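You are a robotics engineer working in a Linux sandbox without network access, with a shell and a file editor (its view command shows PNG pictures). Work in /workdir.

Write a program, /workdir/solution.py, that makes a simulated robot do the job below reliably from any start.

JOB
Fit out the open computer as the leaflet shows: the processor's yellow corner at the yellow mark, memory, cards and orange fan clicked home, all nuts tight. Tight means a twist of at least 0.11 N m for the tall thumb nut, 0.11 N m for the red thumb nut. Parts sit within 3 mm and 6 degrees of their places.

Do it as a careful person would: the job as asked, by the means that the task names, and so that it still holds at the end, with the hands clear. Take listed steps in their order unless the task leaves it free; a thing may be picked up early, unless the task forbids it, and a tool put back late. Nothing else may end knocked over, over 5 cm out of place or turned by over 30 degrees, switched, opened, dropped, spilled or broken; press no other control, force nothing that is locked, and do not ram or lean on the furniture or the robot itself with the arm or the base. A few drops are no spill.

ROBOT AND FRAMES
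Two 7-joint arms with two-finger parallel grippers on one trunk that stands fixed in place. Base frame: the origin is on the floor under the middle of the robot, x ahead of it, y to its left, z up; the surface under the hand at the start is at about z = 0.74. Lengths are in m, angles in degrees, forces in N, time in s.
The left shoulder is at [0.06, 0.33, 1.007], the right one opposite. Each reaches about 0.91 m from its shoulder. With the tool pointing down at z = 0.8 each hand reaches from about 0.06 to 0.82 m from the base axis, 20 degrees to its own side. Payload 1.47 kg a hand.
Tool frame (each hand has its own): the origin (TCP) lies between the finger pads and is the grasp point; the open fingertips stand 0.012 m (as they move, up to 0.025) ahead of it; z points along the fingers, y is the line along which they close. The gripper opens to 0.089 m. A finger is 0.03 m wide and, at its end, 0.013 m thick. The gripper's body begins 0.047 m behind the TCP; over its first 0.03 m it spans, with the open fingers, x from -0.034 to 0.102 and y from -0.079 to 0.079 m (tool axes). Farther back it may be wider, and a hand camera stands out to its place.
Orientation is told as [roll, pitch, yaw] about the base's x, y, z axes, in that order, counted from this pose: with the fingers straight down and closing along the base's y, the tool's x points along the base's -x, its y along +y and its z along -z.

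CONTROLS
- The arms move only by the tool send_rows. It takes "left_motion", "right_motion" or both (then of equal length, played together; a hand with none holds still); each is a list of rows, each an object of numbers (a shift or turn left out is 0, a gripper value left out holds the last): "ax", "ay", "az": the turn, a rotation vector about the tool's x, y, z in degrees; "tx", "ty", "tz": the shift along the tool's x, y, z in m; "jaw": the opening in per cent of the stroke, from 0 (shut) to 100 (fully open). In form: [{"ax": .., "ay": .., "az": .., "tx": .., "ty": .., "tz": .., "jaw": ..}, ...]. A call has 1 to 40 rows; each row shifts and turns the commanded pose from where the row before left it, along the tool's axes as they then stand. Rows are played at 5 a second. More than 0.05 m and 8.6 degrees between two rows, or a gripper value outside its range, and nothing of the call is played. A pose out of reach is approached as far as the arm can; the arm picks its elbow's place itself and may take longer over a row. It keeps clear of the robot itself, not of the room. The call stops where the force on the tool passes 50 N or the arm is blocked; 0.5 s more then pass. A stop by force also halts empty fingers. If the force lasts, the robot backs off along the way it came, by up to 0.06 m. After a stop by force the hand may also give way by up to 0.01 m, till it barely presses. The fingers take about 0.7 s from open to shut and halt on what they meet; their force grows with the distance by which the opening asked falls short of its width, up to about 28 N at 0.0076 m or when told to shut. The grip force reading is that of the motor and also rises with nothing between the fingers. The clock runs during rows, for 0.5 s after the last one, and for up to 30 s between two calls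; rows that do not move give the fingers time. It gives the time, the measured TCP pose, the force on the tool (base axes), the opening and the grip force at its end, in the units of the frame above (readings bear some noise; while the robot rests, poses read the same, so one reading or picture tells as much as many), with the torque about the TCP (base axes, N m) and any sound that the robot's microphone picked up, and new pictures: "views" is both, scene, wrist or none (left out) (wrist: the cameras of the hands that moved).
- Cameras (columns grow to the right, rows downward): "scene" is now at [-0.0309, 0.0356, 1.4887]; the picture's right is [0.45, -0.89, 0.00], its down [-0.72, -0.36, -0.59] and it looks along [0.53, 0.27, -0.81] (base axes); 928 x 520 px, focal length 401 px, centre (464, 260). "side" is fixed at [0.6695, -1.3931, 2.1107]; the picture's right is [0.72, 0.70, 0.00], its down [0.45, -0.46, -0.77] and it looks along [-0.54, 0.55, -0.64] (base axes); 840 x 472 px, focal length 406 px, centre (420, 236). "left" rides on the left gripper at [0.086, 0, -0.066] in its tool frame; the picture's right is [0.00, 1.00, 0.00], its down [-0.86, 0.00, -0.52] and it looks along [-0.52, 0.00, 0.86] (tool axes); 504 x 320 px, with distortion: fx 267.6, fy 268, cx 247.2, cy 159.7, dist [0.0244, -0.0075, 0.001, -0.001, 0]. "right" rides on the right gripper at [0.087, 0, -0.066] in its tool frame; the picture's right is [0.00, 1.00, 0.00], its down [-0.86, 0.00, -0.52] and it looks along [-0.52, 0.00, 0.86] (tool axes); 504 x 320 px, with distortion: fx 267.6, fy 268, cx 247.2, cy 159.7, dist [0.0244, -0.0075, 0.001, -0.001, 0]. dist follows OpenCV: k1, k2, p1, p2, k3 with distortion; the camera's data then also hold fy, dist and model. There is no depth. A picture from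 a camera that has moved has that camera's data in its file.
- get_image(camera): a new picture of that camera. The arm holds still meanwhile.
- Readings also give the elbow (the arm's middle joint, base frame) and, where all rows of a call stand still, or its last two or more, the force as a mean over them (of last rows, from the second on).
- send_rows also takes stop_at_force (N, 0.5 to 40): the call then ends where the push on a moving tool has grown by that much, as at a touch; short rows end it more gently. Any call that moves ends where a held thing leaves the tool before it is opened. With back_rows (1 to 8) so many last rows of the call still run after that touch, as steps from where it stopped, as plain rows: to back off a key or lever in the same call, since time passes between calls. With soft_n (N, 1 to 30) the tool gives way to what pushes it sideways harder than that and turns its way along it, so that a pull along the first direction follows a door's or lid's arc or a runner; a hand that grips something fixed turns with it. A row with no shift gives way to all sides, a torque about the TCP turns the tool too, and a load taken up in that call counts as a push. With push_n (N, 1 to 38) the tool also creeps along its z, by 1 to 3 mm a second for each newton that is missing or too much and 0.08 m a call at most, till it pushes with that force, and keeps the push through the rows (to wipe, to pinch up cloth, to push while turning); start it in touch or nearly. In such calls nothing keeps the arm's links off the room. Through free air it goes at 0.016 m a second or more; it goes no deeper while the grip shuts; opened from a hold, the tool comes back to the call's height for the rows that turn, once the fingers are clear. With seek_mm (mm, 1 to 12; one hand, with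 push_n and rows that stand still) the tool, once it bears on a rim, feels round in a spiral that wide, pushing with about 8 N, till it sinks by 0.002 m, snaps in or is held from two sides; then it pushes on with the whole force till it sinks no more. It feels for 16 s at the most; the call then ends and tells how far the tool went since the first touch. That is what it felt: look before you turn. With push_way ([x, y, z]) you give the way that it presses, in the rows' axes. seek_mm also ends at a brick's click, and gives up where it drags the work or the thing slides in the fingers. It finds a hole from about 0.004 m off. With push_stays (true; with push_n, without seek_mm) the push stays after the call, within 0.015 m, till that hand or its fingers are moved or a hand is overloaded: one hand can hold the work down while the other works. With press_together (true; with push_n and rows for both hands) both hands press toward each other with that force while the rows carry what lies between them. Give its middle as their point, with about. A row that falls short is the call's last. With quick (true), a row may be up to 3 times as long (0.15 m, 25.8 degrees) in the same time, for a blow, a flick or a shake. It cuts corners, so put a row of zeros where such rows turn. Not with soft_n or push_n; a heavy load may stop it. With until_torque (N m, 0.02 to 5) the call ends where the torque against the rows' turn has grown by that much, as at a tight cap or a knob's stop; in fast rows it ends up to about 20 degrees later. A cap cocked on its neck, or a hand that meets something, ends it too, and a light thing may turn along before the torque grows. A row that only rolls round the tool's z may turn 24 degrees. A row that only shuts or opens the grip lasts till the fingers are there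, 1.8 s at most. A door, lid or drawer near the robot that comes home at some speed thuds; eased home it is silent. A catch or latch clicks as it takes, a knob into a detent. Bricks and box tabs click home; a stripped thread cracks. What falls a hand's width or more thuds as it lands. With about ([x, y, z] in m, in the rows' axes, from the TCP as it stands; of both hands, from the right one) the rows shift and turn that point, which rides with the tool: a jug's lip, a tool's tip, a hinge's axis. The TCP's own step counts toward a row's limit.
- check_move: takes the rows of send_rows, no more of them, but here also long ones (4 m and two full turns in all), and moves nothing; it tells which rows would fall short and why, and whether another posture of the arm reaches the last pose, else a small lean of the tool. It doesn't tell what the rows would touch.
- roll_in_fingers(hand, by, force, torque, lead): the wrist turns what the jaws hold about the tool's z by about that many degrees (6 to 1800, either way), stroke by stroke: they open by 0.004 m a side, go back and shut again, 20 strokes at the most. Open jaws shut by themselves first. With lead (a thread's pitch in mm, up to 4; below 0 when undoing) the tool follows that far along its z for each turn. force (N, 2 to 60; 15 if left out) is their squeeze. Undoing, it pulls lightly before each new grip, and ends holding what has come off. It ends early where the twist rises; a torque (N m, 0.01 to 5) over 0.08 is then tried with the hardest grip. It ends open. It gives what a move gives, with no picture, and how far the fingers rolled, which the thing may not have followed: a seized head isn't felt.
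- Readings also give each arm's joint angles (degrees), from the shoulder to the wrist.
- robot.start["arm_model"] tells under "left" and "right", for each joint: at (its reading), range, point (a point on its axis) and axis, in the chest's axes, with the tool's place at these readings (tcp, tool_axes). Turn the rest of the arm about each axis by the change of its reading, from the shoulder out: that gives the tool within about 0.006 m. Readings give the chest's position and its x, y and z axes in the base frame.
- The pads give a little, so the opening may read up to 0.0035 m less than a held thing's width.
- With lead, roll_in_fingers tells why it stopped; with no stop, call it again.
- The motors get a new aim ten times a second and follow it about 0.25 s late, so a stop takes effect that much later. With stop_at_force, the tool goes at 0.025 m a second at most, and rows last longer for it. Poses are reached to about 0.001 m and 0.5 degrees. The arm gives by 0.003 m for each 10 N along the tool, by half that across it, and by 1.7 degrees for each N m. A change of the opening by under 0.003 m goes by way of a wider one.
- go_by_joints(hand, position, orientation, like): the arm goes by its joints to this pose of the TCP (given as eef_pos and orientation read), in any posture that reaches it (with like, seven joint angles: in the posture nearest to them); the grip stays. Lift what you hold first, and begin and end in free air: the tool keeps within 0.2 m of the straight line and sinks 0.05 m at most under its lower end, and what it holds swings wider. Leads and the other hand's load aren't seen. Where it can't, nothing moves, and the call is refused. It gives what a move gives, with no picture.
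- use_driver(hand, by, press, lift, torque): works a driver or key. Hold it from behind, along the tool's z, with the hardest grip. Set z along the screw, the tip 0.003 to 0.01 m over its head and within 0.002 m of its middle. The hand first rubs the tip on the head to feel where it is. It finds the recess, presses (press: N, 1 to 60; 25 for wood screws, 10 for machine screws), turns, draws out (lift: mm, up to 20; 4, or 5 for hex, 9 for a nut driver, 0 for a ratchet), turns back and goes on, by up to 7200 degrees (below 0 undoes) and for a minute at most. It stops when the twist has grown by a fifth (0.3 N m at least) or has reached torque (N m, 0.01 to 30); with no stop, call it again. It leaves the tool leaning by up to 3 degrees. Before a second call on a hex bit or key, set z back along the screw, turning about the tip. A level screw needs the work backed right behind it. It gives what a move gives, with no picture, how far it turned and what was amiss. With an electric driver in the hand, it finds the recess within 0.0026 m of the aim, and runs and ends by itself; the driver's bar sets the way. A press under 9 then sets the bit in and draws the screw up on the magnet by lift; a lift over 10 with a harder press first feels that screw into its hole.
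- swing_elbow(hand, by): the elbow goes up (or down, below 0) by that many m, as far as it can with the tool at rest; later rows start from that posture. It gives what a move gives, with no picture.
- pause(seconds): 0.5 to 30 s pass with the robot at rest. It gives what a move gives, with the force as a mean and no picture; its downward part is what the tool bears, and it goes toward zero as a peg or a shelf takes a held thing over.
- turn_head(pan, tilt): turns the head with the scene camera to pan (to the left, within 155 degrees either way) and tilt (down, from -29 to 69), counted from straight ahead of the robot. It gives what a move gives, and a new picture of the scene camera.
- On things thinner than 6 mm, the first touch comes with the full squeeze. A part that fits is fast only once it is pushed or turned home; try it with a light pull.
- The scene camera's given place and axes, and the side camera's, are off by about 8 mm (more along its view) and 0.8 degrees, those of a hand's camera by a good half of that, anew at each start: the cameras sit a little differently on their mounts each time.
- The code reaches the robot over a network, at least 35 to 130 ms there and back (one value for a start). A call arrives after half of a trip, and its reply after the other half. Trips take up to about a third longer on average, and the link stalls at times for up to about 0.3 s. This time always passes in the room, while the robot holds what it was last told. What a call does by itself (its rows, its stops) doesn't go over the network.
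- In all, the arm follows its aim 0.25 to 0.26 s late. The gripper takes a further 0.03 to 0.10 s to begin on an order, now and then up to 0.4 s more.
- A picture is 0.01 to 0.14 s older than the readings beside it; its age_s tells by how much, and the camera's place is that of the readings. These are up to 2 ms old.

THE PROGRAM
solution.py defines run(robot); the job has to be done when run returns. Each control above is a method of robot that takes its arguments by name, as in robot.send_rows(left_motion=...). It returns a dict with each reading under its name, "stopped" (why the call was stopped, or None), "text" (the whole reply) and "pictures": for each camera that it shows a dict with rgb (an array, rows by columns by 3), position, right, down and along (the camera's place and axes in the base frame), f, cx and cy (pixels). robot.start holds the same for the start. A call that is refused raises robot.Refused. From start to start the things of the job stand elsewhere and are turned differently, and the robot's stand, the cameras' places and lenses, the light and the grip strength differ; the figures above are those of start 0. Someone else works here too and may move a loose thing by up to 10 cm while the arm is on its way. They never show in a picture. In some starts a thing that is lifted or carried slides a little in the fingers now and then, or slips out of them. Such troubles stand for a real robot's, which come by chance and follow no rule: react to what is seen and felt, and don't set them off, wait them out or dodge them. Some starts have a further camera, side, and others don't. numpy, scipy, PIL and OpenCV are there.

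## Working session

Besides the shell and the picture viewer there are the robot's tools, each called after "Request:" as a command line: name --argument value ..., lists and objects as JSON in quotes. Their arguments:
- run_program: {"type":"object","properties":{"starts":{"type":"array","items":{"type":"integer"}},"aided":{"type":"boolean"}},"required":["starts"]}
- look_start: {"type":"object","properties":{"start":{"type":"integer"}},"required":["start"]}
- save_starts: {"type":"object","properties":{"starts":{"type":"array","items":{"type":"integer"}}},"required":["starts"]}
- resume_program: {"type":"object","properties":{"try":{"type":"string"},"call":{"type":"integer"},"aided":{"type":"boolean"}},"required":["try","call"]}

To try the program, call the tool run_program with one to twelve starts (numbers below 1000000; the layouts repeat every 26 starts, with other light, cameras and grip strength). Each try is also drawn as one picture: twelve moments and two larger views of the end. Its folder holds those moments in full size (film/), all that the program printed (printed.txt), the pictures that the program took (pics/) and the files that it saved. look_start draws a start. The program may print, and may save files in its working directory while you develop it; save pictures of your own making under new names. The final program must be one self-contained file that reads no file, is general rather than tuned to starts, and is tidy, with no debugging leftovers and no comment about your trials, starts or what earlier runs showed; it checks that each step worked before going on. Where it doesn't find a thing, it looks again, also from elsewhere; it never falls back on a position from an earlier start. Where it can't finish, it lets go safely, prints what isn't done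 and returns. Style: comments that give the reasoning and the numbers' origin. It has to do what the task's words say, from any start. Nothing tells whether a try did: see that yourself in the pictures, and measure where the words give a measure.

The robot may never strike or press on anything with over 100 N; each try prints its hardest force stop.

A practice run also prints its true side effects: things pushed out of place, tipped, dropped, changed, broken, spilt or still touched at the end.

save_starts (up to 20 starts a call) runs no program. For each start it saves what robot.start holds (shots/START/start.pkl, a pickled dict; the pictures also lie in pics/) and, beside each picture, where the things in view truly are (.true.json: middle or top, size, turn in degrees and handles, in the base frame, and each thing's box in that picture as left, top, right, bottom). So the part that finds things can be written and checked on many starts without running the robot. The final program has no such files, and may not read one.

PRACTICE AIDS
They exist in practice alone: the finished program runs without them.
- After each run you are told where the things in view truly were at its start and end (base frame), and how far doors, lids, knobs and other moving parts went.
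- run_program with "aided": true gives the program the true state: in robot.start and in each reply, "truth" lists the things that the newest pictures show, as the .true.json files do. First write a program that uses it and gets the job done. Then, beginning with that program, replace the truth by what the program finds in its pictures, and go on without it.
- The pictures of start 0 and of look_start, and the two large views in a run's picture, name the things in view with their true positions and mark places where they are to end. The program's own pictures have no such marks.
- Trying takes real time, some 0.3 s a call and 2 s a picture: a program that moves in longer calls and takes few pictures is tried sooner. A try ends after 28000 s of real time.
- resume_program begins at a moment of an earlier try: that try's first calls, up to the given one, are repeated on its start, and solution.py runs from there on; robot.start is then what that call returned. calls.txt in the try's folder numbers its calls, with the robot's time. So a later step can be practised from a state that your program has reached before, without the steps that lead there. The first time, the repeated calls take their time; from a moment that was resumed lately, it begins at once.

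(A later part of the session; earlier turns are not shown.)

```bash
cd /workdir && cat src/40* src/50*
```

```text
class Canvas:
    """A view at half size, painted over with the known things, to tell what is not yet explained."""

    def __init__(self, view, things):
        self.view = view
        self.pixels, colours = view.grid(2)
        self.shape = tuple((view.size[::-1] + 1) // 2)
        self.codes = colour_codes(colours * view.gain)
        solids, owner = view.scene([t for t in things if t.T is not None])
        self.depth, hit, shade = view.render(self.pixels, solids)
        self.depth[np.append(owner, -1)[hit] == owner[-1]] = 0  # nothing counts where a gripper is
        self.now = np.maximum(LIKE[self.codes, np.where(hit < 0, PRINT, shade)], 0).astype(np.float32)

    def paint(self, thing, keep=False):
        """Over the pixels that the thing covers: what they gain, their likelihood and their number."""
        T = inverse(self.view.camera) @ thing.place(self.view.tools)
        if thing.model.loose and not self.view.may_show(T[:3, 3], thing.model.radius):
            return 0, 0, 0
        solids = thing.model.solids.at(T)
        corners = self.view.project(solids.corners().reshape(-1, 3))
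        low, high = np.clip([corners.min(0) / 2, corners.max(0) / 2 + 1], 0, self.shape[::-1]).astype(int)
        at = np.add.outer(np.arange(low[1], high[1]) * self.shape[1], np.arange(low[0], high[0])).ravel()
        depth, hit, shade = self.view.render(self.pixels[at], solids)
        shows = (hit >= 0) & (depth < self.depth[at] + 0.5)
        at, like = at[shows], LIKE[self.codes[at[shows]], shade[shows]].astype(np.float32)
        gain = np.sum(np.maximum(like - self.now[at], -3))
        if keep:
            self.depth[at], self.now[at] = depth[shows], np.maximum(like, 0)
        return gain, like.sum(), len(at)

    def gains(self, shades, blur):
        """For each of the shades, a blurred picture of what it would gain at each pixel."""
        gains = np.maximum(LIKE[self.codes[:, None], shades].T - self.now, -0.8 / blur) * (self.depth > 0)
        return np.array([cv2.GaussianBlur(g.reshape(self.shape), (0, 0), blur).ravel() for g in gains])

    def index(self, points):
        """The pixel of each point (camera's frame), and whether the point shows there."""
        scale = 0.5 / np.maximum(points[..., 2], 1)
        column, row = ((points[..., i] * scale * float(self.view.focal[i]) + float(self.view.centre[i] + 1) / 2).astype(np.int32)
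                       for i in (0, 1))
        shows = (column > 0) & (column < self.shape[1]) & (row > 0) & (row < self.shape[0]) & (points[..., 2] > 20)
        at = (row * self.shape[1] + column) * shows
        return at, shows & (points[..., 2] < self.depth[at] + 6)


def votes(canvases, shades, points):
    """For each point, the mean gain of the best of the shades over the views that show it."""
    total, count = np.zeros((2, len(points)))
    for canvas in canvases:
        at, shows = canvas.index(apply(inverse(canvas.view.camera), points))
        total += canvas.gains(shades, 1).max(0)[at] * shows
        count += shows
    return total / (count + 0.7)


def floor_grid(x, y, step=8):
    return np.stack(np.meshgrid(np.arange(*x, step), np.arange(*y, step), [TABLE], indexing='ij'), -1)[:, :, 0]


def find_table(views):
    """The table as the rectangle that holds the most of its colour."""
    grid = floor_grid((150, 1100), (-350, 1000))
    blank = Thing(Model('blank', [box(ANY, (150, 1100), (-350, 1000), (0, TABLE))], 1), np.eye(4))
    vote = votes([Canvas(v, [blank]) for v in views], [CLOTH], grid.reshape(-1, 3)).reshape(grid.shape[:2])
    worth = np.where(vote > 0.7, 1, -0.1)
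    spans = [slice(None)] * 2
    for axis in (1, 0, 1, 0):
        spans[axis] = slice(None)
        total = np.append(0, np.cumsum(worth[tuple(spans)].sum(1 - axis)))
        end = np.argmax(total - np.minimum.accumulate(total))
        spans[axis] = slice(total[:end + 1].argmin(), end)
    top = grid[tuple(spans)]
    x, y = np.array([top[0, 0, :2] - 4, top[-1, -1, :2] + 4]).T
    return Thing(Model('table', [box(CLOTH, x, y, (TABLE - 25, TABLE))], 1, loose=False), np.eye(4))


def lowest(model, T):
    """Height of the model's lowest point."""
    solids = model.solids
    up = (T[..., None, 2:3, :3] @ solids.T[:, :3, :3])[..., 0, :] * solids.half
    down = np.where(solids.kind == ROD, norm(up[..., :2]) + np.abs(up[..., 2]), np.abs(up).sum(-1))
    return (T[..., 2, :3] @ solids.T[:, :3, 3].T - down).min(-1) + T[..., 2, 3]


SIDES_UP = pose(turn=[0 * X, 180 * X, 90 * X, -90 * X, 90 * Y, -90 * Y])


def guesses(model, canvases, x, y, count):
    """Random poses, most of them at rest, about the places that have the model's paints."""
    grid = floor_grid(x, y)
    heights = np.array([4, 18, 36, 56])
    points = grid.reshape(-1, 3) + heights[:, None, None] * Z
    vote = votes(canvases, model.shades, points.reshape(-1, 3)).reshape(-1, *grid.shape[:2]).max(0)
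    vote = cv2.GaussianBlur(np.clip(vote, 0, 0.8), (0, 0), 0.3 + model.radius / 40)
    chance = (vote.ravel() + 1e-6) ** 4
    turn = np.tile(np.eye(4), (count, 1, 1))
    lift = np.zeros(count)
    if model.loose:
        turn[:count // 2] = SIDES_UP[RANDOM.integers(6, size=count // 2)]
        turn[:count // 5, :3, :3] = Rotation.random(count // 5, RANDOM).as_matrix()
        lift = RANDOM.choice([0, 0, 0, 6, 12, 12, 20, 30], count)
    T = spin(Z, RANDOM.uniform(-model.yaw, model.yaw, count)) @ turn
    spots = grid.reshape(-1, 3)[RANDOM.choice(len(chance), count, p=chance / chance.sum())]
    return shifted(T, spots + RANDOM.uniform(-4, 4, (count, 3)) * (1, 1, 0) + np.outer(lift - lowest(model, T), Z))


def rough_worth(model, poses, canvases, maps, share):
    """What each pose would gain, by a share of the model's skin points, and how well it is seen."""
    count = int(len(model.skin) * share)
    skin, normal = model.skin[:count].astype(np.float32), model.normal[:count].astype(np.float32)
    shade = np.searchsorted(model.shades, model.paint[:count]) + (poses[:, 2, :3] @ normal.T < 0.55)
    total, weight = np.zeros((2, len(poses)))
    for canvas, gains in zip(canvases, maps):
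        T = (inverse(canvas.view.camera) @ poses).astype(np.float32)
        some = np.flatnonzero(canvas.view.may_show(T[:, :3, 3], model.radius))
        T = T[some]
        at, shows = canvas.index(apply(T, skin))
        eye = inverse(T)[:, :3, 3]
        facing = np.maximum(eye @ normal.T - np.sum(skin * normal, 1), 0) / norm(eye)[:, None]
        total[some] += np.sum(gains[shade[some], at] * shows * facing, 1) * 300 / norm(eye)
        weight[some] += 300 / norm(eye) * shows.mean(1)
    sunk = np.maximum(TABLE - 3 - lowest(model, poses), 0)
    return total * np.exp(-sunk / 10), np.sqrt(weight + 1)


def gap_of(thing, others):
    """How far the thing floats above all others or, below 0, is sunk in one; the rack has slots for that."""
    gaps = [(clearance(thing.model.solids, thing.T, t.model.solids.at(t.T))[0], t.model is RACK)
            for t in others if t is not thing and t.T is not None and t.hand is None]
    return min(max(gap, 0) if slotted else gap for gap, slotted in gaps)


def worth(thing, canvases, others):
    """The exact gain of the thing, tempered by how well it is seen and by how it is borne."""
    gain, _, pixels = np.array([c.paint(thing) for c in canvases]).T
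    far = np.array([norm(c.view.camera[:3, 3] - thing.T[:3, 3]) for c in canvases])
    seen = np.sum(300 / far * np.minimum(3 * pixels * far ** 2 / (np.max(pixels * far ** 2) + 1), 1))
    return max(np.sum(gain * far), 1) / np.sqrt(seen + 1) * np.interp(gap_of(thing, others), (-15, -5, 3, 8), (0.3, 1, 1, 0.7))


def likeness(thing, canvases):
    """How well the pixels that the thing would cover have its colours, and are better for it."""
    gain, like, pixels = np.sum([c.paint(thing) for c in canvases], 0)
    return gain / (pixels + 20)


def facing(thing, views, most=6):
    """The views that show the most of the thing from the nearest."""
    shown = []
    for view in views:
        points = apply(inverse(view.camera) @ thing.place(view.tools), thing.model.skin[:40])
        points = points[(points[:, 2] > 20) & view.inside(view.project(points))]
        free = cast(points / points[:, 2:], view.grippers.at(inverse(view.camera)))[0] > points[:, 2]
        shown.append(np.sum(free / norm(points)))
    return [views[i] for i in np.argsort(shown)[::-1][:most] if shown[i] > 0]


def search(model, canvases, others, x, y, seeds=()):
    """The best place for one more thing of this model within the ranges x and y.

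    Random guesses and the seeds climb uphill, ever fewer and in ever finer steps.
    Returns the thing, its likeness and its share of edges met.
    """
    T = np.vstack([guesses(model, canvases, x, y, 3000), np.reshape(seeds, (-1, 4, 4))])
    step = np.array([1, 1, 0.6, 1, 1, 1] if model.loose else [1, 1, 0, 0, 0, 1])
    step = step * np.repeat([2 + model.radius / 15, 3 + 200 / model.radius], 3)
    for keep, rounds, blur, share, size in ((120, 4, 1.7, 0.3, 1), (24, 7, 1.1, 0.6, 0.6), (10, 10, 0.6, 1, 0.3)):
        maps = [c.gains(model.shades, blur) for c in canvases]
        T = distinct(model, T[np.argsort(-np.divide(*rough_worth(model, T, canvases, maps, share)))], keep)
        if keep < 100:
            T = np.vstack([T, (T[:2, None] @ model.lookalikes[1:4]).reshape(-1, 4, 4)])
        for _ in range(rounds):
            steps = RANDOM.normal(size=(len(T), 8, 6)) * step * size * (RANDOM.random((len(T), 8, 6)) < 0.5)
            steps[:, 0] = 0
            tries = nudged(T[:, None], steps)
            value = rough_worth(model, tries.reshape(-1, 4, 4), canvases, maps, share)[0]
            T = tries[np.arange(len(T)), value.reshape(len(T), -1).argmax(1)]
    return polish(model, T, canvases, others)


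def polish(model, poses, canvases, others):
    """Fit the best few of the poses, then the lookalikes of the winner, by their edges."""
    views = [c.view for c in canvases]

    def best(poses, count):
        return sorted((Thing(model, T) for T in poses), key=lambda t: -worth(t, canvases, others))[:count]

    def fitted(few):
        met = [refit(thing, views, others) for thing in few]
        return max(zip(few, met), key=lambda pair: worth(pair[0], canvases, others) * (pair[1] + 0.1))

    thing, met = fitted(best(poses, 3))
    if met > 0.15:
        thing, met = fitted(best(thing.T @ model.lookalikes, 2) + [Thing(model, at_rest(thing, upright=True))])
    return thing, likeness(thing, canvases), met


def distinct(model, poses, count):
    """The first of the poses, leaving out those that all but repeat an earlier one."""
    poses = poses[:5 * count]
    marks = apply(poses, model.skin[:4]).reshape(-1, 12)
    poses = poses[~np.tril(norm(marks[:, None] - marks) < 6, -1).any(1)]
    crowd = np.tril(norm(poses[:, None, :3, 3] - poses[:, :3, 3]) < model.radius, -1).sum(1)
    return poses[np.argsort(crowd > count // 4, kind='stable')[:count]]


def levelled(thing, upright=False):
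    """The level pose that is nearest to the thing's own."""
    axis = np.abs(thing.T[2, :3]).argmax()
    up = thing.T[:3, 2] if upright else thing.T[:3, axis] * np.sign(thing.T[2, axis])
    return nudged(thing.T, np.append(0 * Z, unit(np.cross(up, Z)) * angle(up, Z)))


def at_rest(thing, upright=False):
    T = levelled(thing, upright)
    return shifted(T, (TABLE - lowest(thing.model, T)) * Z)


def stray(thing, T):
    """How far the corners of the thing are from where the pose would have them."""
    return norm(apply(thing.T, thing.model.corners) - apply(T, thing.model.corners)).max()


def freedom(thing):
    """How a thing may move in a fit: one that nearly rests on the table, or is nearly level, is set so."""
    for T, most, spread in ((at_rest(thing), 2.5 if thing.model.loose else np.inf, LEVEL), (levelled(thing), 1.0, PLUMB)):
        if stray(thing, T) < most:
            thing.T = T
            return spread
    return LOOSE


def refit(thing, views, others, reaches=(6, 4, 3, 2)):
    """Fit one thing by its edges."""
    views = facing(thing, views)
    if thing.model.loose:
        fit([thing], views, others, reaches=reaches)
        reaches = (2,)
    return fit([thing], views, others, [freedom(thing)], reaches)[0]
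# ----------------------------------------------------------------------- arms
DOWN = np.diag([-1.0, 1, -1, 1])  # the tool at roll, pitch and yaw 0
STROKE = 89.0
MOUNT = pose((86.4, 0, -65.7), -31.14 * Y) @ spin(Z, 90)  # where the robot takes a hand's camera to be


class Mishap(Exception):
    """A step went otherwise than planned; the work loop looks again and plans anew."""


def tool_pose(position, angles):
    return pose(position, Rotation.from_euler('xyz', angles, degrees=True).as_rotvec(degrees=True)) @ DOWN


def camera_pose(picture):
    along = unit(np.array(picture['along']))
    return frame(along, unit(np.cross(along, picture['right'])), 1000 * np.array(picture['position']))


def gripper(width):
    return Solids.join([fingers(min(width, STROKE)), PALM, CAMERA])


def limb(start, end, radius):
    way = unit(end - start)
    across = unit(np.cross(way, np.eye(3)[np.abs(way).argmin()]))
    return rod(ANY, radius, 0, 0, (-radius, norm(end - start) + radius)).at(frame(way, across, start))


class Arm:
    """The kinematics of one arm, from the robot's own model of it."""

    def __init__(self, start, name):
        model = start['arm_model'][name]
        chest = frame(*np.array(start['chest axes'])[[2, 1]], 1000 * np.array(start['chest position']))
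        self.at, self.limits = np.array(model['at']), np.array(model['range']).T
        self.points = apply(chest, 1000 * np.array(model['point']))
        self.axes = unit(np.array(model['axis']) @ chest[:3, :3].T)
        self.first = chest @ frame(*np.array(model['tool_axes'])[[2, 1]], 1000 * np.array(model['tcp']))
        self.shoulder, elbow, wrist = self.points[[1, 3, 5]]
        self.roll_sign = np.sign(self.axes[6] @ self.first[:3, 2])
        forearm = self.axes[4] * np.sign(self.axes[4] @ (wrist - elbow))
        # Upper arm, forearm and wrist, each by the index of the last joint that moves it.
        self.limbs = {2: limb(self.shoulder, elbow, 60), 3: limb(wrist - 340 * forearm, wrist, 48),
                      5: limb(wrist, self.first[:3, 3] - 247 * self.first[:3, 2], 45)}

    def links(self, joints):
        """How each of the seven links is displaced at these joint angles."""
        steps = pose(self.points) @ pose(turn=(joints - self.at)[..., None] * self.axes) @ pose(-self.points)
        return np.stack(list(itertools.accumulate(np.moveaxis(steps, -3, 0), np.matmul)), -3)

    def tool(self, joints):
        return self.links(joints)[..., 6, :, :] @ self.first

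    def solids(self, joints):
        links = self.links(joints)
        return Solids.join([solid.at(links[k]) for k, solid in self.limbs.items()])

    def excess(self, tools):
        """How far the poses are out of reach, and the way from the shoulder to their wrists.

        The wrist lies 247 mm behind the TCP and 76 mm off the tool's axis.  The straight arm
        is 649 mm long; 635 leaves the elbow a little bent.
        """
        wrist = tools[..., :3, 3] - 247 * tools[..., :3, 2] - self.shoulder
        along = np.sum(wrist * tools[..., :3, 2], -1)
        return np.hypot(along, norm(np.cross(wrist, tools[..., :3, 2])) - 76) - 635, wrist

    def within_reach(self, tools):
        excess, wrist = self.excess(tools)
        return shifted(tools, -1.1 * np.maximum(excess, 0)[..., None] * unit(wrist * (1, 1, 0)))

    def postures(self, tools):
        """For each pose, joint angles with three places of the elbow, and their strain (inf: none).

        Five joints set the TCP and the tool's axis (damped least squares); the last one rolls it.
        """
        excess, wrist = self.excess(tools)
        joints = np.tile([[-0.8 * swivel, 17, swivel, 92, 0, 69, 0] for swivel in (0, 25, -25)], (len(tools), 1, 1))
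        joints[..., 0] += np.degrees(np.arctan2(wrist[:, 1:2], wrist[:, :1])) * np.sign(self.axes[0, 2])
        goal, free = tools[:, None], np.array([1, 1, 0, 1, 1, 1, 0])[:, None]
        for _ in range(18):
            links = self.links(joints)
            now = links[..., 6:, :, :] @ self.first
            axes = np.einsum('...kij,kj->...ki', links[..., :3, :3], self.axes)
            points = np.einsum('...kij,kj->...ki', links[..., :3, :3], self.points) + links[..., :3, 3]
            J = free * np.concatenate([np.cross(axes, now[..., :3, 3] - points), np.cross(axes, 250 * now[..., :3, 2])], -1)
            miss = goal - now[..., 0, :, :]
            miss = np.concatenate([miss[..., :3, 3], 250 * miss[..., :3, 2]], -1)
            step = np.degrees(np.linalg.solve(J @ np.swapaxes(J, -1, -2) + 100 * np.eye(7), J @ miss[..., None])[..., 0])
            joints += step / np.maximum(np.abs(step).max(-1, keepdims=True) / 30, 1)
        roll = inverse(self.tool(joints)) @ goal
        joints[..., 6] = self.roll_sign * np.degrees(np.arctan2(roll[..., 1, 0], roll[..., 0, 0]))
        # Rows need some room in every joint, and a wrist that is neither straight nor folded up.
        valid = (norm(miss) < 3) & (np.abs(joints - self.limits.mean(0)) < np.ptp(self.limits, axis=0) / 2 - 12).all(-1)
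        strain = (np.abs(joints[..., 2]) / 100 + np.interp(joints[..., 5], (-20, 5, 30, 115, 140), (9, 2, 0, 0, 9))
                  + np.interp(np.abs(joints[..., 4]), (70, 140), (0, 2)) + np.interp(excess, (-25, 0), (0, 0.7))[:, None])
        return joints, np.where(valid & (strain < 9), strain, np.inf)

    def course(self, *tools):
        """As postures, for the first of several stacks of poses that rows have to pass through."""
        joints, strain = (a.reshape(len(tools), -1, *a.shape[1:]) for a in self.postures(np.vstack(tools)))
        return joints[0], np.where(np.ptp(joints, axis=0).max(-1) < 100, strain.mean(0), np.inf)


class Hand:
    """One arm with its gripper and camera.  `readings` is shared by both hands."""

    def __init__(self, robot, name, readings):
        self.robot, self.name, self.readings = robot, name, readings
        self.arm = Arm(robot.start, name)
        self.aim = self.tool  # the commanded pose, from which rows count
        self.mount, self.gain = MOUNT.copy(), np.ones(3)
        self.load = self.grip = None

    @property
    def tool(self):
        return tool_pose(1000 * np.array(self.readings[self.name + '_eef_pos']), self.readings[self.name + '_orientation'])

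    @property
    def joints(self):
        return np.array(self.readings[self.name + '_joint angles'])

    @property
    def width(self):
        return float(np.clip(1000 * self.readings[self.name + '_width'], 0, STROKE))

    def body(self):
        """The gripper and its load, in the tool's frame."""
        return Solids.join([gripper(self.width)] + ([self.load.model.solids.at(self.load.T)] if self.load else []))

    def heard(self, words):
        return words in self.readings['text']

    def hold(self, thing, grip, T):
        self.load, self.grip, thing.hand, thing.T, thing.seat = thing, grip, self, T, None

    def let_go(self):
        thing, self.load = self.load, None
        thing.hand, thing.T = None, self.tool @ thing.T
        return thing

    def call(self, control, aim=None, **arguments):
        """Give an order that moves this hand, by plan to `aim`; returns whether it was stopped."""
        self.readings.update(getattr(self.robot, control)(**arguments))
        stopped = bool(self.readings['stopped'])
        self.aim = self.tool if stopped or aim is None else aim
        if self.load and (self.heard('left the tool') or self.width < self.grip['width'] * 0.4):
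            thing = self.let_go()
            thing.lose()
            raise Mishap(f'the {thing.model.name} slipped out of the fingers')
        return stopped

    def send(self, rows, aim=None, **more):
        return self.call('send_rows', aim, **{self.name + '_motion': rows}, **more)

    def go(self, goal, joints):
        angles = Rotation.from_matrix((goal @ DOWN)[:3, :3]).as_euler('xyz', degrees=True)
        if self.call('go_by_joints', goal, hand=self.name, position=(goal[:3, 3] / 1000).tolist(),
                     orientation=angles.tolist(), like=joints.tolist()):
            raise Mishap('the arm was stopped on its way')

    def follow(self, path, **more):
        """Play rows through these poses; where the tool may give way, its aim is where it ends."""
        steps = inverse(np.vstack([self.aim[None], path[:-1]])) @ path
        rows = [dict(zip(('tx', 'ty', 'tz', 'ax', 'ay', 'az'), row))
                for row in np.hstack([steps[:, :3, 3] / 1000, turn_of(steps)]).tolist()]
        return self.send(rows, None if 'push_n' in more else path[-1], **more)

    def slide(self, goal, touch=None, step=10, **more):
        """Go straight to the goal in rows of `step` mm; returns whether a push of `touch` N stopped it."""
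        way = difference(goal, self.aim)
        count = min(int(max(norm(way[:3]) / step, norm(way[3:]) / 6)) + 1, 40)
        path = self.arm.within_reach(nudged(self.aim, np.outer(np.arange(1, count + 1) / count, way)))
        return self.follow(path, **more, **({'stop_at_force': touch} if touch else {}))

    def jaw(self, width):
        self.send([{'jaw': float(min(100 * width / STROKE, 100))}], self.aim)

    def pushing(self, force, way=-Z):
        """The arguments for a call that keeps up this force in this direction (base axes)."""
        return dict(push_n=force, push_way=(way @ self.aim[:3, :3]).tolist())

    def picture(self):
        return self.robot.get_image(camera=self.name)['pictures'][self.name]
```

```bash
cd /workdir && cat src/55* src/60* src/62*
```

```text
# ------------------------------------------------------------- handling parts
# A grip is the tool's pose in a part's frame.  One on a block under 7 mm high is `thin`:
# there the fingertips feel for what bears the part.
GRIP = np.dtype([('T', float, (4, 4)), ('width', float), ('cost', float), ('thin', bool)])
PAD = np.array([(x, 0, z) for x in np.arange(-14, 15, 2) for z in np.arange(-29, 0, 2)])  # from the tip


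def pinch(model, across, sides, x, y, z, depths=(9, 14, 22, 32), spins=(0,)):
    """Grips that close along `across` on this block of the model and come in from its `sides`."""
    block = box(ANY, x, y, z)
    half, middle = block.half[0], block.T[0, :3, 3]
    width, grips = 2 * half @ np.abs(across), []
    for side in sides:
        along = np.cross(across, side)
        deep, long = 2 * half @ np.abs(side), half @ np.abs(along)
        offsets = (0,) if long < 12 or deep < 5 else np.array([0, -1, 1]) * (8 if long < 28 else long - 16)
        for depth, lean, offset, sign in itertools.product(
                set(np.minimum(depths, deep - (1.5 if deep < 7 else 3))), np.radians(range(-60, 61, 15)), offsets, (1, -1)):
            tip = frame(along * np.sin(lean) - side * np.cos(lean), sign * across,
                        middle + side * (deep / 2 - depth + 14 * abs(np.sin(lean))))
            pad = apply(tip, PAD) - middle
            pad = pad[pad @ side < deep / 2]
            shift = along * (offset - np.mean(pad @ along))
            area = 4 * np.sum(np.abs((pad + shift) @ along) < long)
            cost = 60 / np.sqrt(area) + abs(offset) / 50 + abs(lean) / 2  # a wide patch holds best
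            grips.append((shifted(tip, shift) @ pose(-fingertip(width) * Z), width, cost, deep < 7))
    grips = np.array(grips, GRIP)
    grips = grips[clearance(gripper(width + 1), grips['T'], model.solids, -60 * grips['T'][:, :3, 2]) > 0.15]
    grips, count = np.tile(grips, len(spins)), len(grips)
    grips['T'] = spin(Z, np.repeat(spins, count)) @ grips['T']
    return grips


class Kind:
    """How one kind of part is handled.

    pinches  the arguments of pinch() for each block that can be gripped
    rests    its axes that may point up when it is put down on the table
    depth    how far it sinks into its place, in mm
    push     the force that seats it, in N; with `clicks`, until it clicks
    fall     from how far above its seat it may be let go, in mm
    lean     the most that the tool may lean while putting it in, in degrees
    turns    the turns about z under which it fits its place alike
    twins    other turns under which it looks and fits alike
    """

    def __init__(self, model, pinches, rests, depth, push=6, clicks=False, fall=1.5, lean=45, turns=(0, 180), twins=()):
        self.grips = np.concatenate([pinch(model, *arguments) for arguments in pinches])
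        self.grips['cost'] -= self.grips['cost'].min()
        self.depth, self.push, self.clicks, self.fall, self.lean = depth, push, clicks, fall, lean
        self.turns, self.twins = spin(Z, turns), pose(turn=[0 * Z, *twins])
        self.rests = np.array([inverse(frame(up, np.roll(up, 2))) for up in rests])
        self.rests[:, 2, 3] = TABLE - lowest(model, self.rests)
        self.round = len(turns) > 4


AXES = (Z, -Z, X, -X, Y, -Y)
ABOUT_Y, ROUND = AXES[:4], range(0, 180, 30)
KINDS = {model: Kind(model, *arguments, **more) for model, arguments, more in (
    (PROCESSOR, ([(across, (Z, -Z), 19, 19, 2.25) for across in (X, Y)], (Z, -Z), 4),
     dict(push=3, fall=4, lean=0, turns=(0,))),
    (SINK, ([(across, (Z, -Z), 27, 27, (-11, 17.6), (14, 22)) for across in (X, Y)], (Z, -Z), 8.5), dict(lean=30)),
    (TALL_NUT, ([(Y, (Z, X, -X), 8.7, 8.7, (7, 23), (22,), ROUND)], (Z,), 6), dict(lean=0, turns=range(0, 360, 30))),
    (RED_NUT, ([(Y, (Z,), 10.5, 10.5, (-4.5, 9.5), (22,), ROUND), (Y, (-Z, X, -X), 10.5, 10.5, (-10, 9.5), (22,), ROUND)],
               (Z, -Z), 6), dict(lean=0, turns=range(0, 360, 30))),
    (TOP_FAN, ([(across, (Z, -Z), 29.7, 29.7, 9.4, (14,)) for across in (X, Y)], AXES, 5),
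     dict(push=15, clicks=True, lean=30, turns=(0, 90, 180, 270))),
    (MEMORY, ([(X, (Z, -Z, Y, -Y), 3.1, 66.2, (-9, 16.5), (14, 20)), (Z, (X, -X), 3.1, 66.2, 16.5)], (X, -X), 4),
     dict(push=15, clicks=True, lean=30)),
    (NETWORK, ([(Y, (Z, -Z, X), (-1.9, 24), (-1.6, 6.4), (-2.4, 23.3), (14, 22)),
                (X, (-Y,), (-36.5, 24), (-1.6, 4.8), (-2.4, 23.3)), (X, (Y,), 36.5, (-4, 6.4), 24),
                (Z, (Y,), (2, 23.2), (-4, 6.4), (-32, 28))], (-Y,), 4), dict(push=15, clicks=True, turns=(0,))),
    (GRAPHICS, ([(Y, (Z, -Z, X), (-42, 52), (-8.4, 6.4), (-20, 24.6), (14, 22, 32)),
                 (Z, (-Y,), (-42, 52), (-8.3, 4.8), (-20, 24.6), (14,)),
                 (Z, (Y,), (-33.9, 49.1), (-6, 6.4), (-32, 27.7))], (Y, -Y), 4), dict(push=15, clicks=True, turns=(0,))),
    (CASE_FAN, ([(X, (Z, Y, -Y), 12.4, 29.5, 29.6, (14, 22, 32)), (Y, (Z, X, -X), 12.4, 29.5, 29.6, (14, 22))], AXES, 20),
     dict(fall=3, twins=(90 * X, 180 * X, -90 * X))),
    (DISK, ([(Y, ABOUT_Y, 50, 4.75, 35, (14, 22, 32)), (Z, (Y, -Y), 50, 4.75, 35)], (Y, -Y), 25), dict(fall=9)),
    (BAR, ([(X, (Z, -Z), 9, 60, 5.05), (Z, (X, -X), 9, 40, 5.05, (14,))], ABOUT_Y, 16), dict(fall=3, twins=(180 * X,))),
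    (SUPPLY, ([(Y, ABOUT_Y, 74.8, 20.05, 41, (22, 32, 42)), (Z, (Y, -Y), 74.8, 20.05, 41, (32,))], AXES, 17), dict(fall=3)))}

# The leaflet's steps: each part with the place of its middle in the case's frame.  Of the disks
# the middle one goes first, while there is still room for the fingers on both sides of it.
STEPS = [(model, pose(home)) for model, home in (
    (PROCESSOR, (*SOCKET, 17)), (SINK, (*SOCKET, 37)), (TALL_NUT, (-31, 7.6, 50)), (TALL_NUT, (-131, 7.6, 50)),
    (TOP_FAN, (*SOCKET, 60.5)), (MEMORY, (-1.7, 7.6, 31)), (MEMORY, (22.3, 7.6, 31)),
    (NETWORK, (-124.7, -118.4, 46)), (GRAPHICS, (-88.5, -74.3, 46)),
    (CASE_FAN, (121.3, -16.4, 37)), (CASE_FAN, (121.3, -92.9, 37)),
    (DISK, (94.3, 69.7, 42)), (DISK, (94.3, 45.7, 42)), (DISK, (94.3, 93.7, 42)), (BAR, (66.3, 69.7, 82)),
    (RED_NUT, (66.3, 21.5, 97)), (RED_NUT, (66.3, 117.9, 97)), (SUPPLY, (-80.8, 102, 48)))]
# ------------------------------------------------------------------ the bench
HIGH = TABLE + 120  # hands travel above this; the tallest things, the red nuts, end 107 mm up
APART = 140  # go_by_joints refuses to bring the two hands much closer than this
FAR = 3000
CLUTTER = box(ANY, FAR, FAR, (0, HIGH - 12))
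PARKED = {'left': tool_pose((350, 550, 1120), (0, 0, 90)), 'right': tool_pose((300, -350, 1150), (0, 0, 90))}
# Three poses from which the left camera takes in all of the table ahead of its shoulder.
OVERVIEW = [tool_pose((455, 275, 1100), (0, 0, 40)), tool_pose((485, 355, 1100), (0, 0, -40)),
            tool_pose((480, 300, 1110), (0, 20, 180))]
VIEW_TURNS = (spin(Z, range(0, 360, 30))[:, None]
              @ pose(turn=[-15 * Y, 0 * Y, 15 * Y, 30 * Y, 10 * Y + 20 * X, 10 * Y - 20 * X]) @ DOWN).reshape(-1, 4, 4)
# Joint steps that lift the tool and that draw it in, both without tilting it.
LIFT, TUCK = np.array([[0, -1, 0, 0, 0, 1, 0], [0, -1, 0, 1, 0, 0, 0]])


class Bench:
    """Both hands and all that is known of the table, with the ways to move among it."""

    def __init__(self, robot):
        readings = dict(robot.start)
        self.robot = robot
        self.hands = self.left, self.right = [Hand(robot, name, readings) for name in PARKED]
        self.case, self.rack = Thing(CASE), Thing(RACK)
        self.things = [self.case, self.rack] + [Thing(model) for model in (  # the large ones are sought first
            PEG_BOARD, LEAFLET, *sorted((model for model, _ in STEPS), key=lambda m: -m.area * len(m.skin)))]
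        self.room = Solids.join([box(ANY, FAR, FAR, (0, TABLE)),
                                 *(rod(ANY, 75, *hand.arm.shoulder[:2], (0, 900)) for hand in self.hands)])
        self.x = self.y = None  # the table's extent

    @property
    def known(self):
        return [t for t in self.things if t.T is not None]

    def other(self, hand):
        return self.hands[hand is self.left]

    def place(self, thing):
        return thing.place({hand: hand.tool for hand in self.hands})

    def carry_seated(self):
        for thing in self.things:
            if thing.seat is not None:
                thing.T = self.case.T @ thing.seat

    def obstacles(self, *but):
        return Solids.join([self.room] + [t.model.solids.at(t.T) for t in self.known if t not in but and not t.hand])

    def set_table(self, table):
        """Keep out of what stands round the table: walls, a cabinet and the next table's things."""
        self.things.insert(0, table)
        self.x, self.y = (x0, x1), (y0, y1) = np.array([table.model.corners.min(0), table.model.corners.max(0)]).T[:2]
        self.room = Solids.join([
            self.room, box(ANY, (x1, FAR), FAR, FAR), box(ANY, FAR, (y1 + 20, FAR), FAR),
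            box(ANY, (-FAR, x0 - 150), (y1 - 330, FAR), TABLE + 160), box(ANY, FAR, (-FAR, y0 - 85), TABLE + 12),
            box(ANY, (x0 + 295, FAR), (-FAR, y0 - 45), TABLE + 65), box(ANY, (x0 + 315, FAR), (-FAR, y0 - 70), TABLE + 235)])

    def passable(self, hand, start, end, fixed):
        """Whether the arm gets from one posture to the other, clear of everything.

        go_by_joints would take another way if this one strayed by 200 mm or sank by 50 mm.
        """
        share = np.linspace(0, 1, int(np.abs(end - start).max() / 4) + 3)[:, None]
        links = hand.arm.links(start + share * (end - start))
        tools = links[:, 6] @ hand.arm.first
        path = tools[:, :3, 3]
        if (norm(path - path[0] - share * (path[-1] - path[0])).max() > 150 or path[:, 2].min() < path[[0, -1], 2].min() - 35
                or np.any((end < hand.arm.limits[0]) | (end > hand.arm.limits[1]))):
            return False
        gaps = np.min([clearance(hand.body(), tools, fixed), *(clearance(hand.arm.limbs[k], links[:, k], fixed) for k in (3, 5))], 0)
        return gaps.min() > min(8, gaps[0] - 1, gaps[-1] - 1) and gaps[-1] > 0

    def travel(self, hand, goal, *then, alone=True):
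        """Take the hand through free air to the goal, in a posture from which rows reach the poses `then`.

        If it works `alone`, the other hand is parked first.
        """
        other = self.other(hand)
        if alone:
            self.park(other)
        fixed = Solids.join([CLUTTER, self.obstacles(), other.body().at(other.tool), other.arm.solids(other.joints)])
        ends, strain = (a[0] for a in hand.arm.course(*(T[None] for T in (goal, *then))))
        strain = strain + np.abs(ends - hand.joints).max(1) / 200
        detours = [lift * LIFT + tuck * TUCK for tuck in (0, 20, 40) for lift in (0, 6, 14)]
        for end in ends[np.argsort(strain)[:np.isfinite(strain).sum()]]:
            for detour, shares in itertools.product(detours, ((), (0.5,), (0, 0.5, 1))):
                stops = [hand.joints + share * (end - hand.joints) + detour for share in shares]
                if all(self.passable(hand, a, b, fixed) for a, b in zip([hand.joints] + stops, stops + [end])):
                    try:
                        for stop in stops:
                            hand.go(hand.arm.tool(stop), stop)
                        return hand.go(goal, end)
                    except self.robot.Refused:
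                        continue
        raise Mishap('there is no free way for the arm')

    def park(self, hand):
        if norm(hand.tool[:3, 3] - PARKED[hand.name][:3, 3]) > 20:
            self.travel(hand, PARKED[hand.name], alone=False)

    def gate(self, hand, tool, way):
        """The pose along `way` from the tool pose at which the hand and its load are high enough to travel."""
        low = apply(tool, hand.body().corners().reshape(-1, 3))[:, 2].min()
        return hand.arm.within_reach(shifted(tool, way * max(HIGH + 4 - low, 0) / max(way[2], 0.4)))

    def rise(self, hand):
        """Up to travelling height: a load goes straight up, empty fingers back along their own axis."""
        beside = not hand.load and norm((hand.aim - self.other(hand).aim)[:3, 3]) < APART - 20
        gate = self.gate(hand, hand.aim @ pose(-APART * beside * Z), Z if hand.load else -hand.aim[:3, 2])
        if norm((gate - hand.aim)[:3, 3]) > 6 and hand.slide(gate, touch=16):
            raise Mishap('the hand caught on something as it rose')
# --------------------------------------------------------------------- looking
# How far a thing may be from where it is thought to be, in mm and degrees.
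STILL = np.array([4, 4, 0.2, 0.3, 0.3, 4])  # measured before, and not touched since
HELD = np.array([3, 0.3, 3, 1, 5, 1])  # in the tool's axes: the pads fix all but two slides and a swing
SEATED = np.array([2, 2, 2, 3, 3, 3])
DRIFT = np.array([1.5, 1.5, 0.01, 0.002, 0.002, 0.5])  # the case stands loose and creeps as parts go in
SLIDES = np.array([(x, 0, z, 0, swing, 0) for x, z, swing in (
    (0, 5, 0), (0, 10, 0), (6, 0, 0), (-6, 0, 0), (0, 2, 10), (0, 2, -10))], float)


def upright(thing):
    """Of the poses in which a part looks alike, the one with z most nearly up; a lying nut gets a level y."""
    if thing.model not in KINDS:
        return thing.T
    kind = KINDS[thing.model]
    T = max(thing.T @ kind.twins, key=lambda T: T[2, 2])
    return T @ spin(Z, np.degrees(np.arctan2(T[2, 1], T[2, 0]))) if kind.round and abs(T[2, 2]) < 0.99 else T


class Eyes:
    """Takes pictures with the hand cameras and keeps the bench's things up to date by them."""

    def __init__(self, bench):
        self.bench = bench

    def look(self, hand):
        picture = hand.picture()
        tools = {h: h.tool for h in self.bench.hands}
        # The picture and the readings each tell the tool's pose with a noise of their own.
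        tools[hand] = nudged(hand.tool, difference(camera_pose(picture) @ inverse(MOUNT), hand.tool) / 2)
        robot = Solids.join([part for h, T in tools.items() for part in (
            fingers(h.width).at(T), PALM.at(T), h.arm.solids(h.joints))] + [CAMERA.at(tools[self.bench.other(hand)])])
        robot.half = robot.half + 1
        view = View(picture, hand, tools, robot, hand.mount)
        view.gain = hand.gain
        return view

    def look_at(self, hand, spots, distance):
        """One view of each spot, from directions that differ and that nothing blocks."""
        turns, scales = np.tile(VIEW_TURNS, (3, 1, 1)), np.repeat([1, 1.25, 1.6], len(VIEW_TURNS))
        sight = (turns @ hand.mount)[:, :3, :3] @ unit(Z - 0.15 * Y)  # the fingers hide the picture's foot
        fixed, views = self.bench.obstacles(), []
        for spot in spots:
            tools = shifted(turns, spot - (distance * scales)[:, None] * sight - turns[:, :3, :3] @ hand.mount[:3, 3])
            joints, strain = hand.arm.postures(tools)
            cost = (strain + np.abs(joints - hand.joints).max(2) / 150).min(1) + 3 * scales
            cost[clearance(hand.body(), tools, Solids.join([CLUTTER, fixed])) < 15] = np.inf
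            cost += 2 * (clearance(box(ANY, 1, 1, 1), pose(spot - 30 * sight), fixed, -200 * sight) < 0)
            for view in views:
                toward = view.camera[:3, 3] - spot
                apart = norm(unit(toward) + sight) + norm(view.camera[:3, 0] - (tools @ hand.mount)[:, :3, 0]) / 4
                cost += 3 * np.exp(-(apart / 0.6) ** 2) * (norm(toward) < 1.5 * distance)
            for k in np.argsort(cost)[:min(np.isfinite(cost).sum(), 4)]:
                try:
                    self.bench.travel(hand, tools[k])
                except Mishap:
                    continue
                views.append(self.look(hand))
                break
        return views

    def cover(self, hand):
        """Views of all the table, row by row; each shows about 560 x 360 mm of it."""
        xs, ys = (np.linspace(a + 80, b - 80, n) for (a, b), n in ((self.bench.x, 3), (self.bench.y, 6)))
        return self.look_at(hand, [np.array([x, y, TABLE]) for k, y in enumerate(ys) for x in xs[::(-1) ** k]], 290)

    def identify(self, views, wanted, near=None):
        """Search the views for those of the things that are lost, all over the table or `near` a spot.

        The clearest finds are taken first, and the pixels that they explain count no more.
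        """
        bench = self.bench
        x, y = (bench.x + (-30, 30), bench.y + (-30, 30)) if near is None else near[:2, None] + (-170, 170)
        canvases = [Canvas(view, bench.known) for view in views]
        for least, floating in ((0.55, 8), (0.42, 8), (0.3, 25)):
            for thing in [t for t in wanted if t.T is None and t.seat is None]:
                model, seeds = thing.model, [] if thing.last is None else [*thing.last @ spin(Z, (0, 180))]
                if model in RACK_SLOTS and bench.rack.T is not None:
                    seeds += [slot for T in bench.rack.T @ spin(Z, (0, 180)) for slot in T @ RACK_SLOTS[model]]
                found, like, met = search(model, canvases, bench.known, x, y, seeds)
                if like > 0.3 and met > least and -10 < gap_of(found, bench.known) < floating if model.loose else met > 0.15:
                    thing.T = upright(found)
                    thing.sure = not model.loose or met > 0.6 and thing.T[2, 2] > 0.9995 and model.radius > 30
                    for canvas in canvases:
                        canvas.paint(thing, keep=True)

    def survey(self):
        """Find the table, the case and everything else, and calibrate the cameras on them."""
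        bench, hand = self.bench, self.bench.left
        views = []
        for goal in OVERVIEW:
            bench.travel(hand, goal)
            views.append(self.look(hand))
        hand.gain[:] = balance(views)
        bench.set_table(find_table(views))
        # Until the leaflet is found, the hands keep off the back of the table, where it leans.
        room, bench.room = bench.room, Solids.join([bench.room, box(ANY, (bench.x[0] + 430, FAR), FAR, TABLE + 310)])
        views += self.cover(hand)
        self.identify(views[:3] + views[3::4], [bench.case])
        if bench.case.T is None:
            raise Mishap('the case is nowhere to be seen')
        close = self.look_at(hand, apply(bench.case.T, np.array([(-90, 40, 0), (-90, -60, 0), (60, -60, 0), (60, 60, 0)])), 260)
        fit([bench.case], views[:3] + close, bench.known, [LEVEL], (16, 12, 8, 5), calibrate=True)
        fit([bench.case], views + close, bench.known, [LEVEL], (6, 4, 3, 2), shaky=True, calibrate=True)
        self.identify(views, bench.things)
        self.settle_rack(views)
        things = bench.known[1:]
        fit(things, views + close, bench.known, [freedom(t) for t in things], (3, 2), shaky=True, calibrate=True)
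        if any(t.model is LEAFLET for t in things):
            bench.room = room
        # The right camera is calibrated on what the left one has measured.
        corner = min(apply(bench.case.T, CASE.corners * (0.7, 0.7, 0)), key=lambda p: norm(p - bench.right.arm.shoulder))
        views = self.look_at(bench.right, corner + np.array([0 * X, 120 * X, 60 * X - 50 * Y, 150 * (X - Y), -150 * Y]), 280)
        bench.right.gain[:] = balance(views)
        things = [t for t in things if t.model is not LEAFLET]
        fit(things, views, bench.known, [STILL / 20] * len(things), (12, 8, 5, 3, 2), shaky=True, calibrate=True)

    def settle_rack(self, views):
        """The rack shows best once the parts in it are explained; their slots tell which way it is turned."""
        bench, rack = self.bench, self.bench.rack
        if rack.T is not None:
            rack.lose()
        self.identify(views, [rack])
        if rack.T is not None:
            rack.T = max(rack.T @ spin(Z, (0, 180)), key=lambda T: sum(
                norm((T @ RACK_SLOTS[t.model] - t.T)[:, :3, 3]).min() < 20 for t in bench.known if t.model in RACK_SLOTS))
            refit(rack, views, bench.known)

    def review(self, views):
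        """Mark as lost the loose things whose colours are plainly missing where they should show."""
        bench = self.bench
        canvases = [Canvas(view, bench.known) for view in views]
        for thing in bench.known:
            if thing.model.loose and not thing.hand and thing.seat is None:
                _, like, pixels = np.sum([c.paint(thing) for c in canvases], 0)
                if like < -0.5 * pixels - 100:
                    thing.lose()

    def inspect(self, hand, thing):
        """Measure a thing closely from three sides; if it is not there, search round about, then everywhere."""
        bench = self.bench
        if thing.T is not None:
            views = self.look_at(hand, [thing.T[:3, 3]] * 3, 230)
            thing.lose()
            found, like, met = polish(thing.model, thing.last[None], [Canvas(v, bench.known) for v in views], bench.known)
            if met > 0.45 and like > 0.3:
                thing.T = upright(found)
            else:
                self.identify(views, [thing], thing.last[:3, 3])
            thing.sure = thing.T is not None
        if thing.T is None and thing.last is not None:
            spot = np.append(thing.last[:2, 3], TABLE + 20)
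            views = self.look_at(hand, spot + 40 * np.array([X, Y, -X, -Y]), 300)
            self.review(views)
            self.identify(views, bench.things, spot)
        if thing.T is None:
            views = self.cover(hand)
            self.review(views)
            self.identify(views, bench.things)
        if thing.T is None:
            raise Mishap(f'the {thing.model.name} is nowhere to be seen')

    def locate(self, thing, views, spread=STILL):
        """Measure anew a thing that should be where it was."""
        if thing.hand:
            return self.locate_held(thing, views)
        first = thing.T
        if fit([thing], views, self.bench.known, [spread], (8, 5, 3, 2), shaky=True)[0] < 0.3:
            thing.T, thing.sure = first, False
            raise Mishap(f'the {thing.model.name} is not where it was')
        if thing is self.bench.case:
            self.bench.carry_seated()

    def locate_held(self, thing, views):
        """A held thing whose edges are not where they should be has slid: try it in other places."""
        first, found = thing.T, []
        for slide in np.vstack([0 * HELD, SLIDES]):
            thing.T = nudged(first, slide)
            met = fit([thing], views, self.bench.known, [HELD], (12, 8, 5, 3, 2), shaky=True)[0]
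            found.append((met - 0.1 * slide.any(), thing.T))
            if found[0][0] > 0.55:
                break
        met, T = max(found, key=lambda pair: pair[0])
        thing.T = T if met > 0.2 else first
```

```bash
cd /workdir && cat src/70*
```

```text
# ------------------------------------------------------------------- planning
# Costs are in points; one point is about as bad as 30 degrees of lean or a gap of only 2 mm.
PUT_DOWN, OTHER_HAND, FAILED = 6, 1, 3
FLOOR = box(ANY, FAR, FAR, (0, TABLE))


def gaps(tools, width, fixed):
    """The room for a gripper that comes and goes open along its axis, and shut straight up.

    Moves are guarded, so the last 3 mm along the fingers need not be free.
    """
    tools = tools @ pose(-3 * Z)
    return np.minimum(clearance(gripper(width + 6), tools, fixed, -150 * tools[:, :3, 2], 8),
                      clearance(gripper(width), tools, fixed, 150 * Z, 8))


def ease(parts, grips, fixed, hands=(), lean=58):
    """The cost of taking or leaving a part at these poses by these grips: for each hand, or for any."""
    tools = parts @ grips['T']
    shape, widths = tools.shape[:-2], np.broadcast_to(grips['width'], tools.shape[:-2]).ravel()
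    lever = norm((tools @ pose(15 * Z) - parts)[..., :2, 3]).ravel()
    tools = tools.reshape(-1, 4, 4)
    tilt = angle(tools[:, :3, 2], -Z)
    cost = np.where(tilt < lean + 7, (tilt / 30) ** 2 + lever / 25, np.inf)
    reach = [np.maximum(hand.arm.excess(tools)[0], hand.arm.excess(shifted(tools, 35 * Z))[0]) < 0 for hand in hands]
    for width in np.unique(widths):
        some = np.flatnonzero(np.isfinite(cost) & (widths == width) & (np.any(reach, 0) if hands else True))
        gap = gaps(tools[some], width, fixed)
        cost[some] += np.where(gap < -0.5, np.inf, np.interp(gap, (0, 2, 6), (4, 1, 0)))
    costs = np.where(reach, cost, np.inf) if hands else cost[None]
    for hand, cost in zip(hands, costs):
        some = np.flatnonzero(np.isfinite(cost))
        if len(some):
            T = tools[some]
            ends = [hand.arm.within_reach(end) for end in (shifted(T, 120 * Z), T @ pose(-150 * Z))]
            cost[some] += hand.arm.course(T, *ends)[1].min(1)
    return costs.reshape(len(costs), *shape)


def apart(grip, grips):
    """The cost of a second hand taking the part by each of the grips while the first has it by `grip`."""
    gap = np.full(len(grips), -1.0)
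    for width in np.unique(grips['width']):
        some = np.flatnonzero((grips['width'] == width) & (angle(grips['T'][:, :3, 2], grip['T'][:3, 2]) > 55))
        gap[some] = clearance(gripper(width + 9), grips['T'][some], gripper(grip['width'] + 7).at(grip['T']), enough=8)
    return np.where(gap < 1, np.inf, np.interp(gap, (1, 3, 8), (4, 1.5, 0)))


def grip_of(hand):
    """The grip by which the hand has its load: the planned one, unless the load has plainly slid."""
    grip, slid = hand.grip[None].copy(), hand.load.T @ hand.grip['T']
    if norm(slid[:3, 3]) > 4 or norm(turn_of(slid)) > 7:
        grip['T'] = inverse(hand.load.T)
    return grip


class Plan:
    """What it costs to get a part to its home from each grip of each hand, by value iteration.

    From a grip, the part can be put in, put down on the table to be gripped anew, or handed over.
    """

    def __init__(self, bench, model, home):
        self.bench, self.model, self.kind, self.home = bench, model, KINDS[model], home
        self.grips, self.pairs = self.kind.grips, None
        self.hand_over = 6 + 400 / model.radius  # the smaller the part, the less room there is for two grippers
        self.inserts, self.rests = self.insert_costs(self.grips).min(1), self.rest_costs(self.grips)
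        self.iterate()

    def insert_costs(self, grips):
        """By hand, by the turn in which the part goes in, and by grip."""
        bench = self.bench
        fixed = bench.obstacles(*(t for t in bench.known if t.model.loose and t.seat is None and t.model is self.model))
        homes = shifted(bench.case.T @ self.home @ self.kind.turns, self.kind.fall * Z)
        return ease(homes[:, None], grips, fixed, bench.hands, self.kind.lean)

    def rest_costs(self, grips):
        """By the side on which the part lies on a bare table, and by grip."""
        return ease(shifted(self.kind.rests, Z)[:, None], grips, FLOOR)[0]

    def iterate(self):
        fresh = self.grips['cost'] + np.array([[0], [OTHER_HAND]])
        self.onward = fresh + self.inserts  # for each hand that has just taken each grip
        for _ in range(3):
            self.regrip = PUT_DOWN + (self.rests + self.onward.min(0)).min(1, keepdims=True)
            value = np.minimum(self.inserts, (self.rests + self.regrip).min(0))
            if self.pairs is not None:
                value = np.minimum(value, self.hand_over + (self.pairs + self.onward[::-1, None]).min(2))
            self.onward = fresh + value

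    def allow_handover(self):
        """The table of all pairs of grips takes seconds, so it is only made when it is needed."""
        if self.pairs is None:
            self.pairs = np.array([apart(grip, self.grips) for grip in self.grips], np.float32)
            self.iterate()

    def doubts(self, thing):
        """Extra cost for each hand's grips that are like ones which have failed on this thing."""
        cost = np.zeros(self.onward.shape)
        for hand, grip in thing.failed:
            unlike = norm((self.grips['T'] - grip['T'])[:, :3].reshape(-1, 12) * np.tile([1, 1, 1, 0.03], 3))
            cost[self.bench.hands.index(hand)] += FAILED * np.exp(-(unlike / 0.4) ** 2)
        return cost

    def pick(self, thing, *without, aside=False):
        """The cheapest cost, hand and grip to take the thing: to go home, or only to be put `aside`."""
        bench = self.bench
        onward = self.doubts(thing) + (self.grips['cost'] + self.rests.min(0) if aside else self.onward)
        some = np.flatnonzero(np.isfinite(onward.min(0)))
        cost = np.full(onward.shape, np.inf)
        cost[:, some] = onward[:, some] + ease(thing.T, self.grips[some], bench.obstacles(thing, *without), bench.hands)
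        h, g = np.unravel_index(cost.argmin(), cost.shape)
        return cost[h, g], bench.hands[h], self.grips[g]

    def spot(self, hand, aside=False):
        """The cost and pose of the best place on the table to put the hand's load down."""
        bench, grip, thing = self.bench, grip_of(hand), hand.load
        costs = self.rest_costs(grip)[:, 0] + (0 if aside else self.regrip[:, 0])
        best = np.inf, None
        fixed = bench.obstacles()
        grid = floor_grid(bench.x + (50, -50), bench.y + (50, -50), 25).reshape(-1, 3) * (1, 1, 0)
        for r in np.argsort(costs)[:3]:
            if costs[r] >= best[0] - 2:
                break
            parts = (pose(grid)[:, None] @ spin(Z, range(0, 360, 30)) @ self.kind.rests[r]).reshape(-1, 4, 4)
            parts = parts[hand.arm.excess(parts @ grip['T'])[0] < -5]
            corners = apply(parts, self.model.corners)[..., :2]
            edge = np.minimum(corners - (bench.x[0], bench.y[0]), (bench.x[1], bench.y[1]) - corners).min((1, 2))
            room = clearance(self.model.solids, parts, fixed[fixed.corners()[..., 2].max(1) > TABLE + 1], 100 * Z, 50)
            cost = (PUT_DOWN + np.interp(room, (7, 15, 50), (99, 1.5, 0)) + np.interp(edge, (10, 20, 70), (99, 1.5, 0))
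                    + norm((parts - hand.tool)[:, :2, 3]) / 600)
            # What it costs to go on from there is bounded by reach alone, and the most promising are worked out.
            onward = (self.doubts(thing) + self.onward) * (not aside)
            some = np.argsort(self.rests[r] + onward.min(0))[:40]
            tools = parts[:, None] @ self.grips['T'][some]
            bound = cost + np.min([np.where(h.arm.excess(tools)[0] < -5, (self.rests[r] + o)[some], 50).min(1)
                                   for h, o in zip(bench.hands, onward)], 0) + self.rest_costs(grip)[r, 0]
            for few in np.array_split(np.argsort(bound)[:1500], 25):
                if not len(few) or bound[few[0]] > min(best[0] - 1, 90):
                    break
                total = cost[few] + ease(shifted(parts[few], Z), grip, fixed, [hand])[0]
                few, total = few[total < best[0]], total[total < best[0]]
                total += (ease(parts[few, None], self.grips[some], fixed, bench.hands) + onward[:, None, some]).min((0, 2))
                if len(few) and total.min() < min(best[0], 90):
                    best = total.min(), parts[few[total.argmin()]]
        return best

    def meeting(self, giver):
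        """The cost of handing the load over, the pose of the part for it, and the taker's grip.

        The tools point at each other across the robot's y axis, over the table and not high above it.
        """
        bench, held, taker = self.bench, grip_of(giver)[0], self.bench.other(giver)
        costs = self.hand_over + apart(held, self.grips) + (self.onward + self.doubts(giver.load))[bench.hands.index(taker)]
        fixed = Solids.join([CLUTTER, bench.obstacles()])
        spots = pose([(max(bench.x[0] + 130, 440), y, HIGH + z) for y in (20, 120) for z in (70, 130)])
        turns = (spots[:, None, None] @ spin(Z, (0, 30, -30))[:, None] @ spin(Y, range(0, 360, 30))).reshape(-1, 4, 4)
        best = np.inf, None, None
        for g in np.argsort(costs)[:12]:
            if costs[g] >= best[0] - 1.5:
                break
            grip = self.grips[g]
            across = unit(grip['T'][:3, 2] - held['T'][:3, 2]) * (1 if giver is bench.left else -1)
            parts = turns @ inverse(frame(unit(np.cross(across, (0.36, 0.48, 0.8))), across))
            cost, arms = costs[g] + (parts[:, 2, 3] - HIGH) / 200, []
            for hand, G in ((giver, held), (taker, grip)):
                tools = parts @ G['T']
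                joints, strain = hand.arm.course(tools, tools @ pose(-APART * Z))
                cost += strain.min(1) + (1 + tools[:, 2, 2]) + 99 * (hand.arm.excess(tools)[0] > 0)
                cost += 99 * (clearance(gripper(G['width']), tools, fixed, -APART * tools[:, :3, 2]) < 12)
                arms.append([(hand.arm, q) for q in joints[range(len(parts)), strain.argmin(1)]])
            for k in np.argsort(cost)[:10]:
                one, two = (arm.solids(q) for arm, q in (a[k] for a in arms))
                if cost[k] < min(best[0], 90) and clearance(one, np.eye(4), two)[0] > 20:
                    best = cost[k], parts[k], grip
        return best
```

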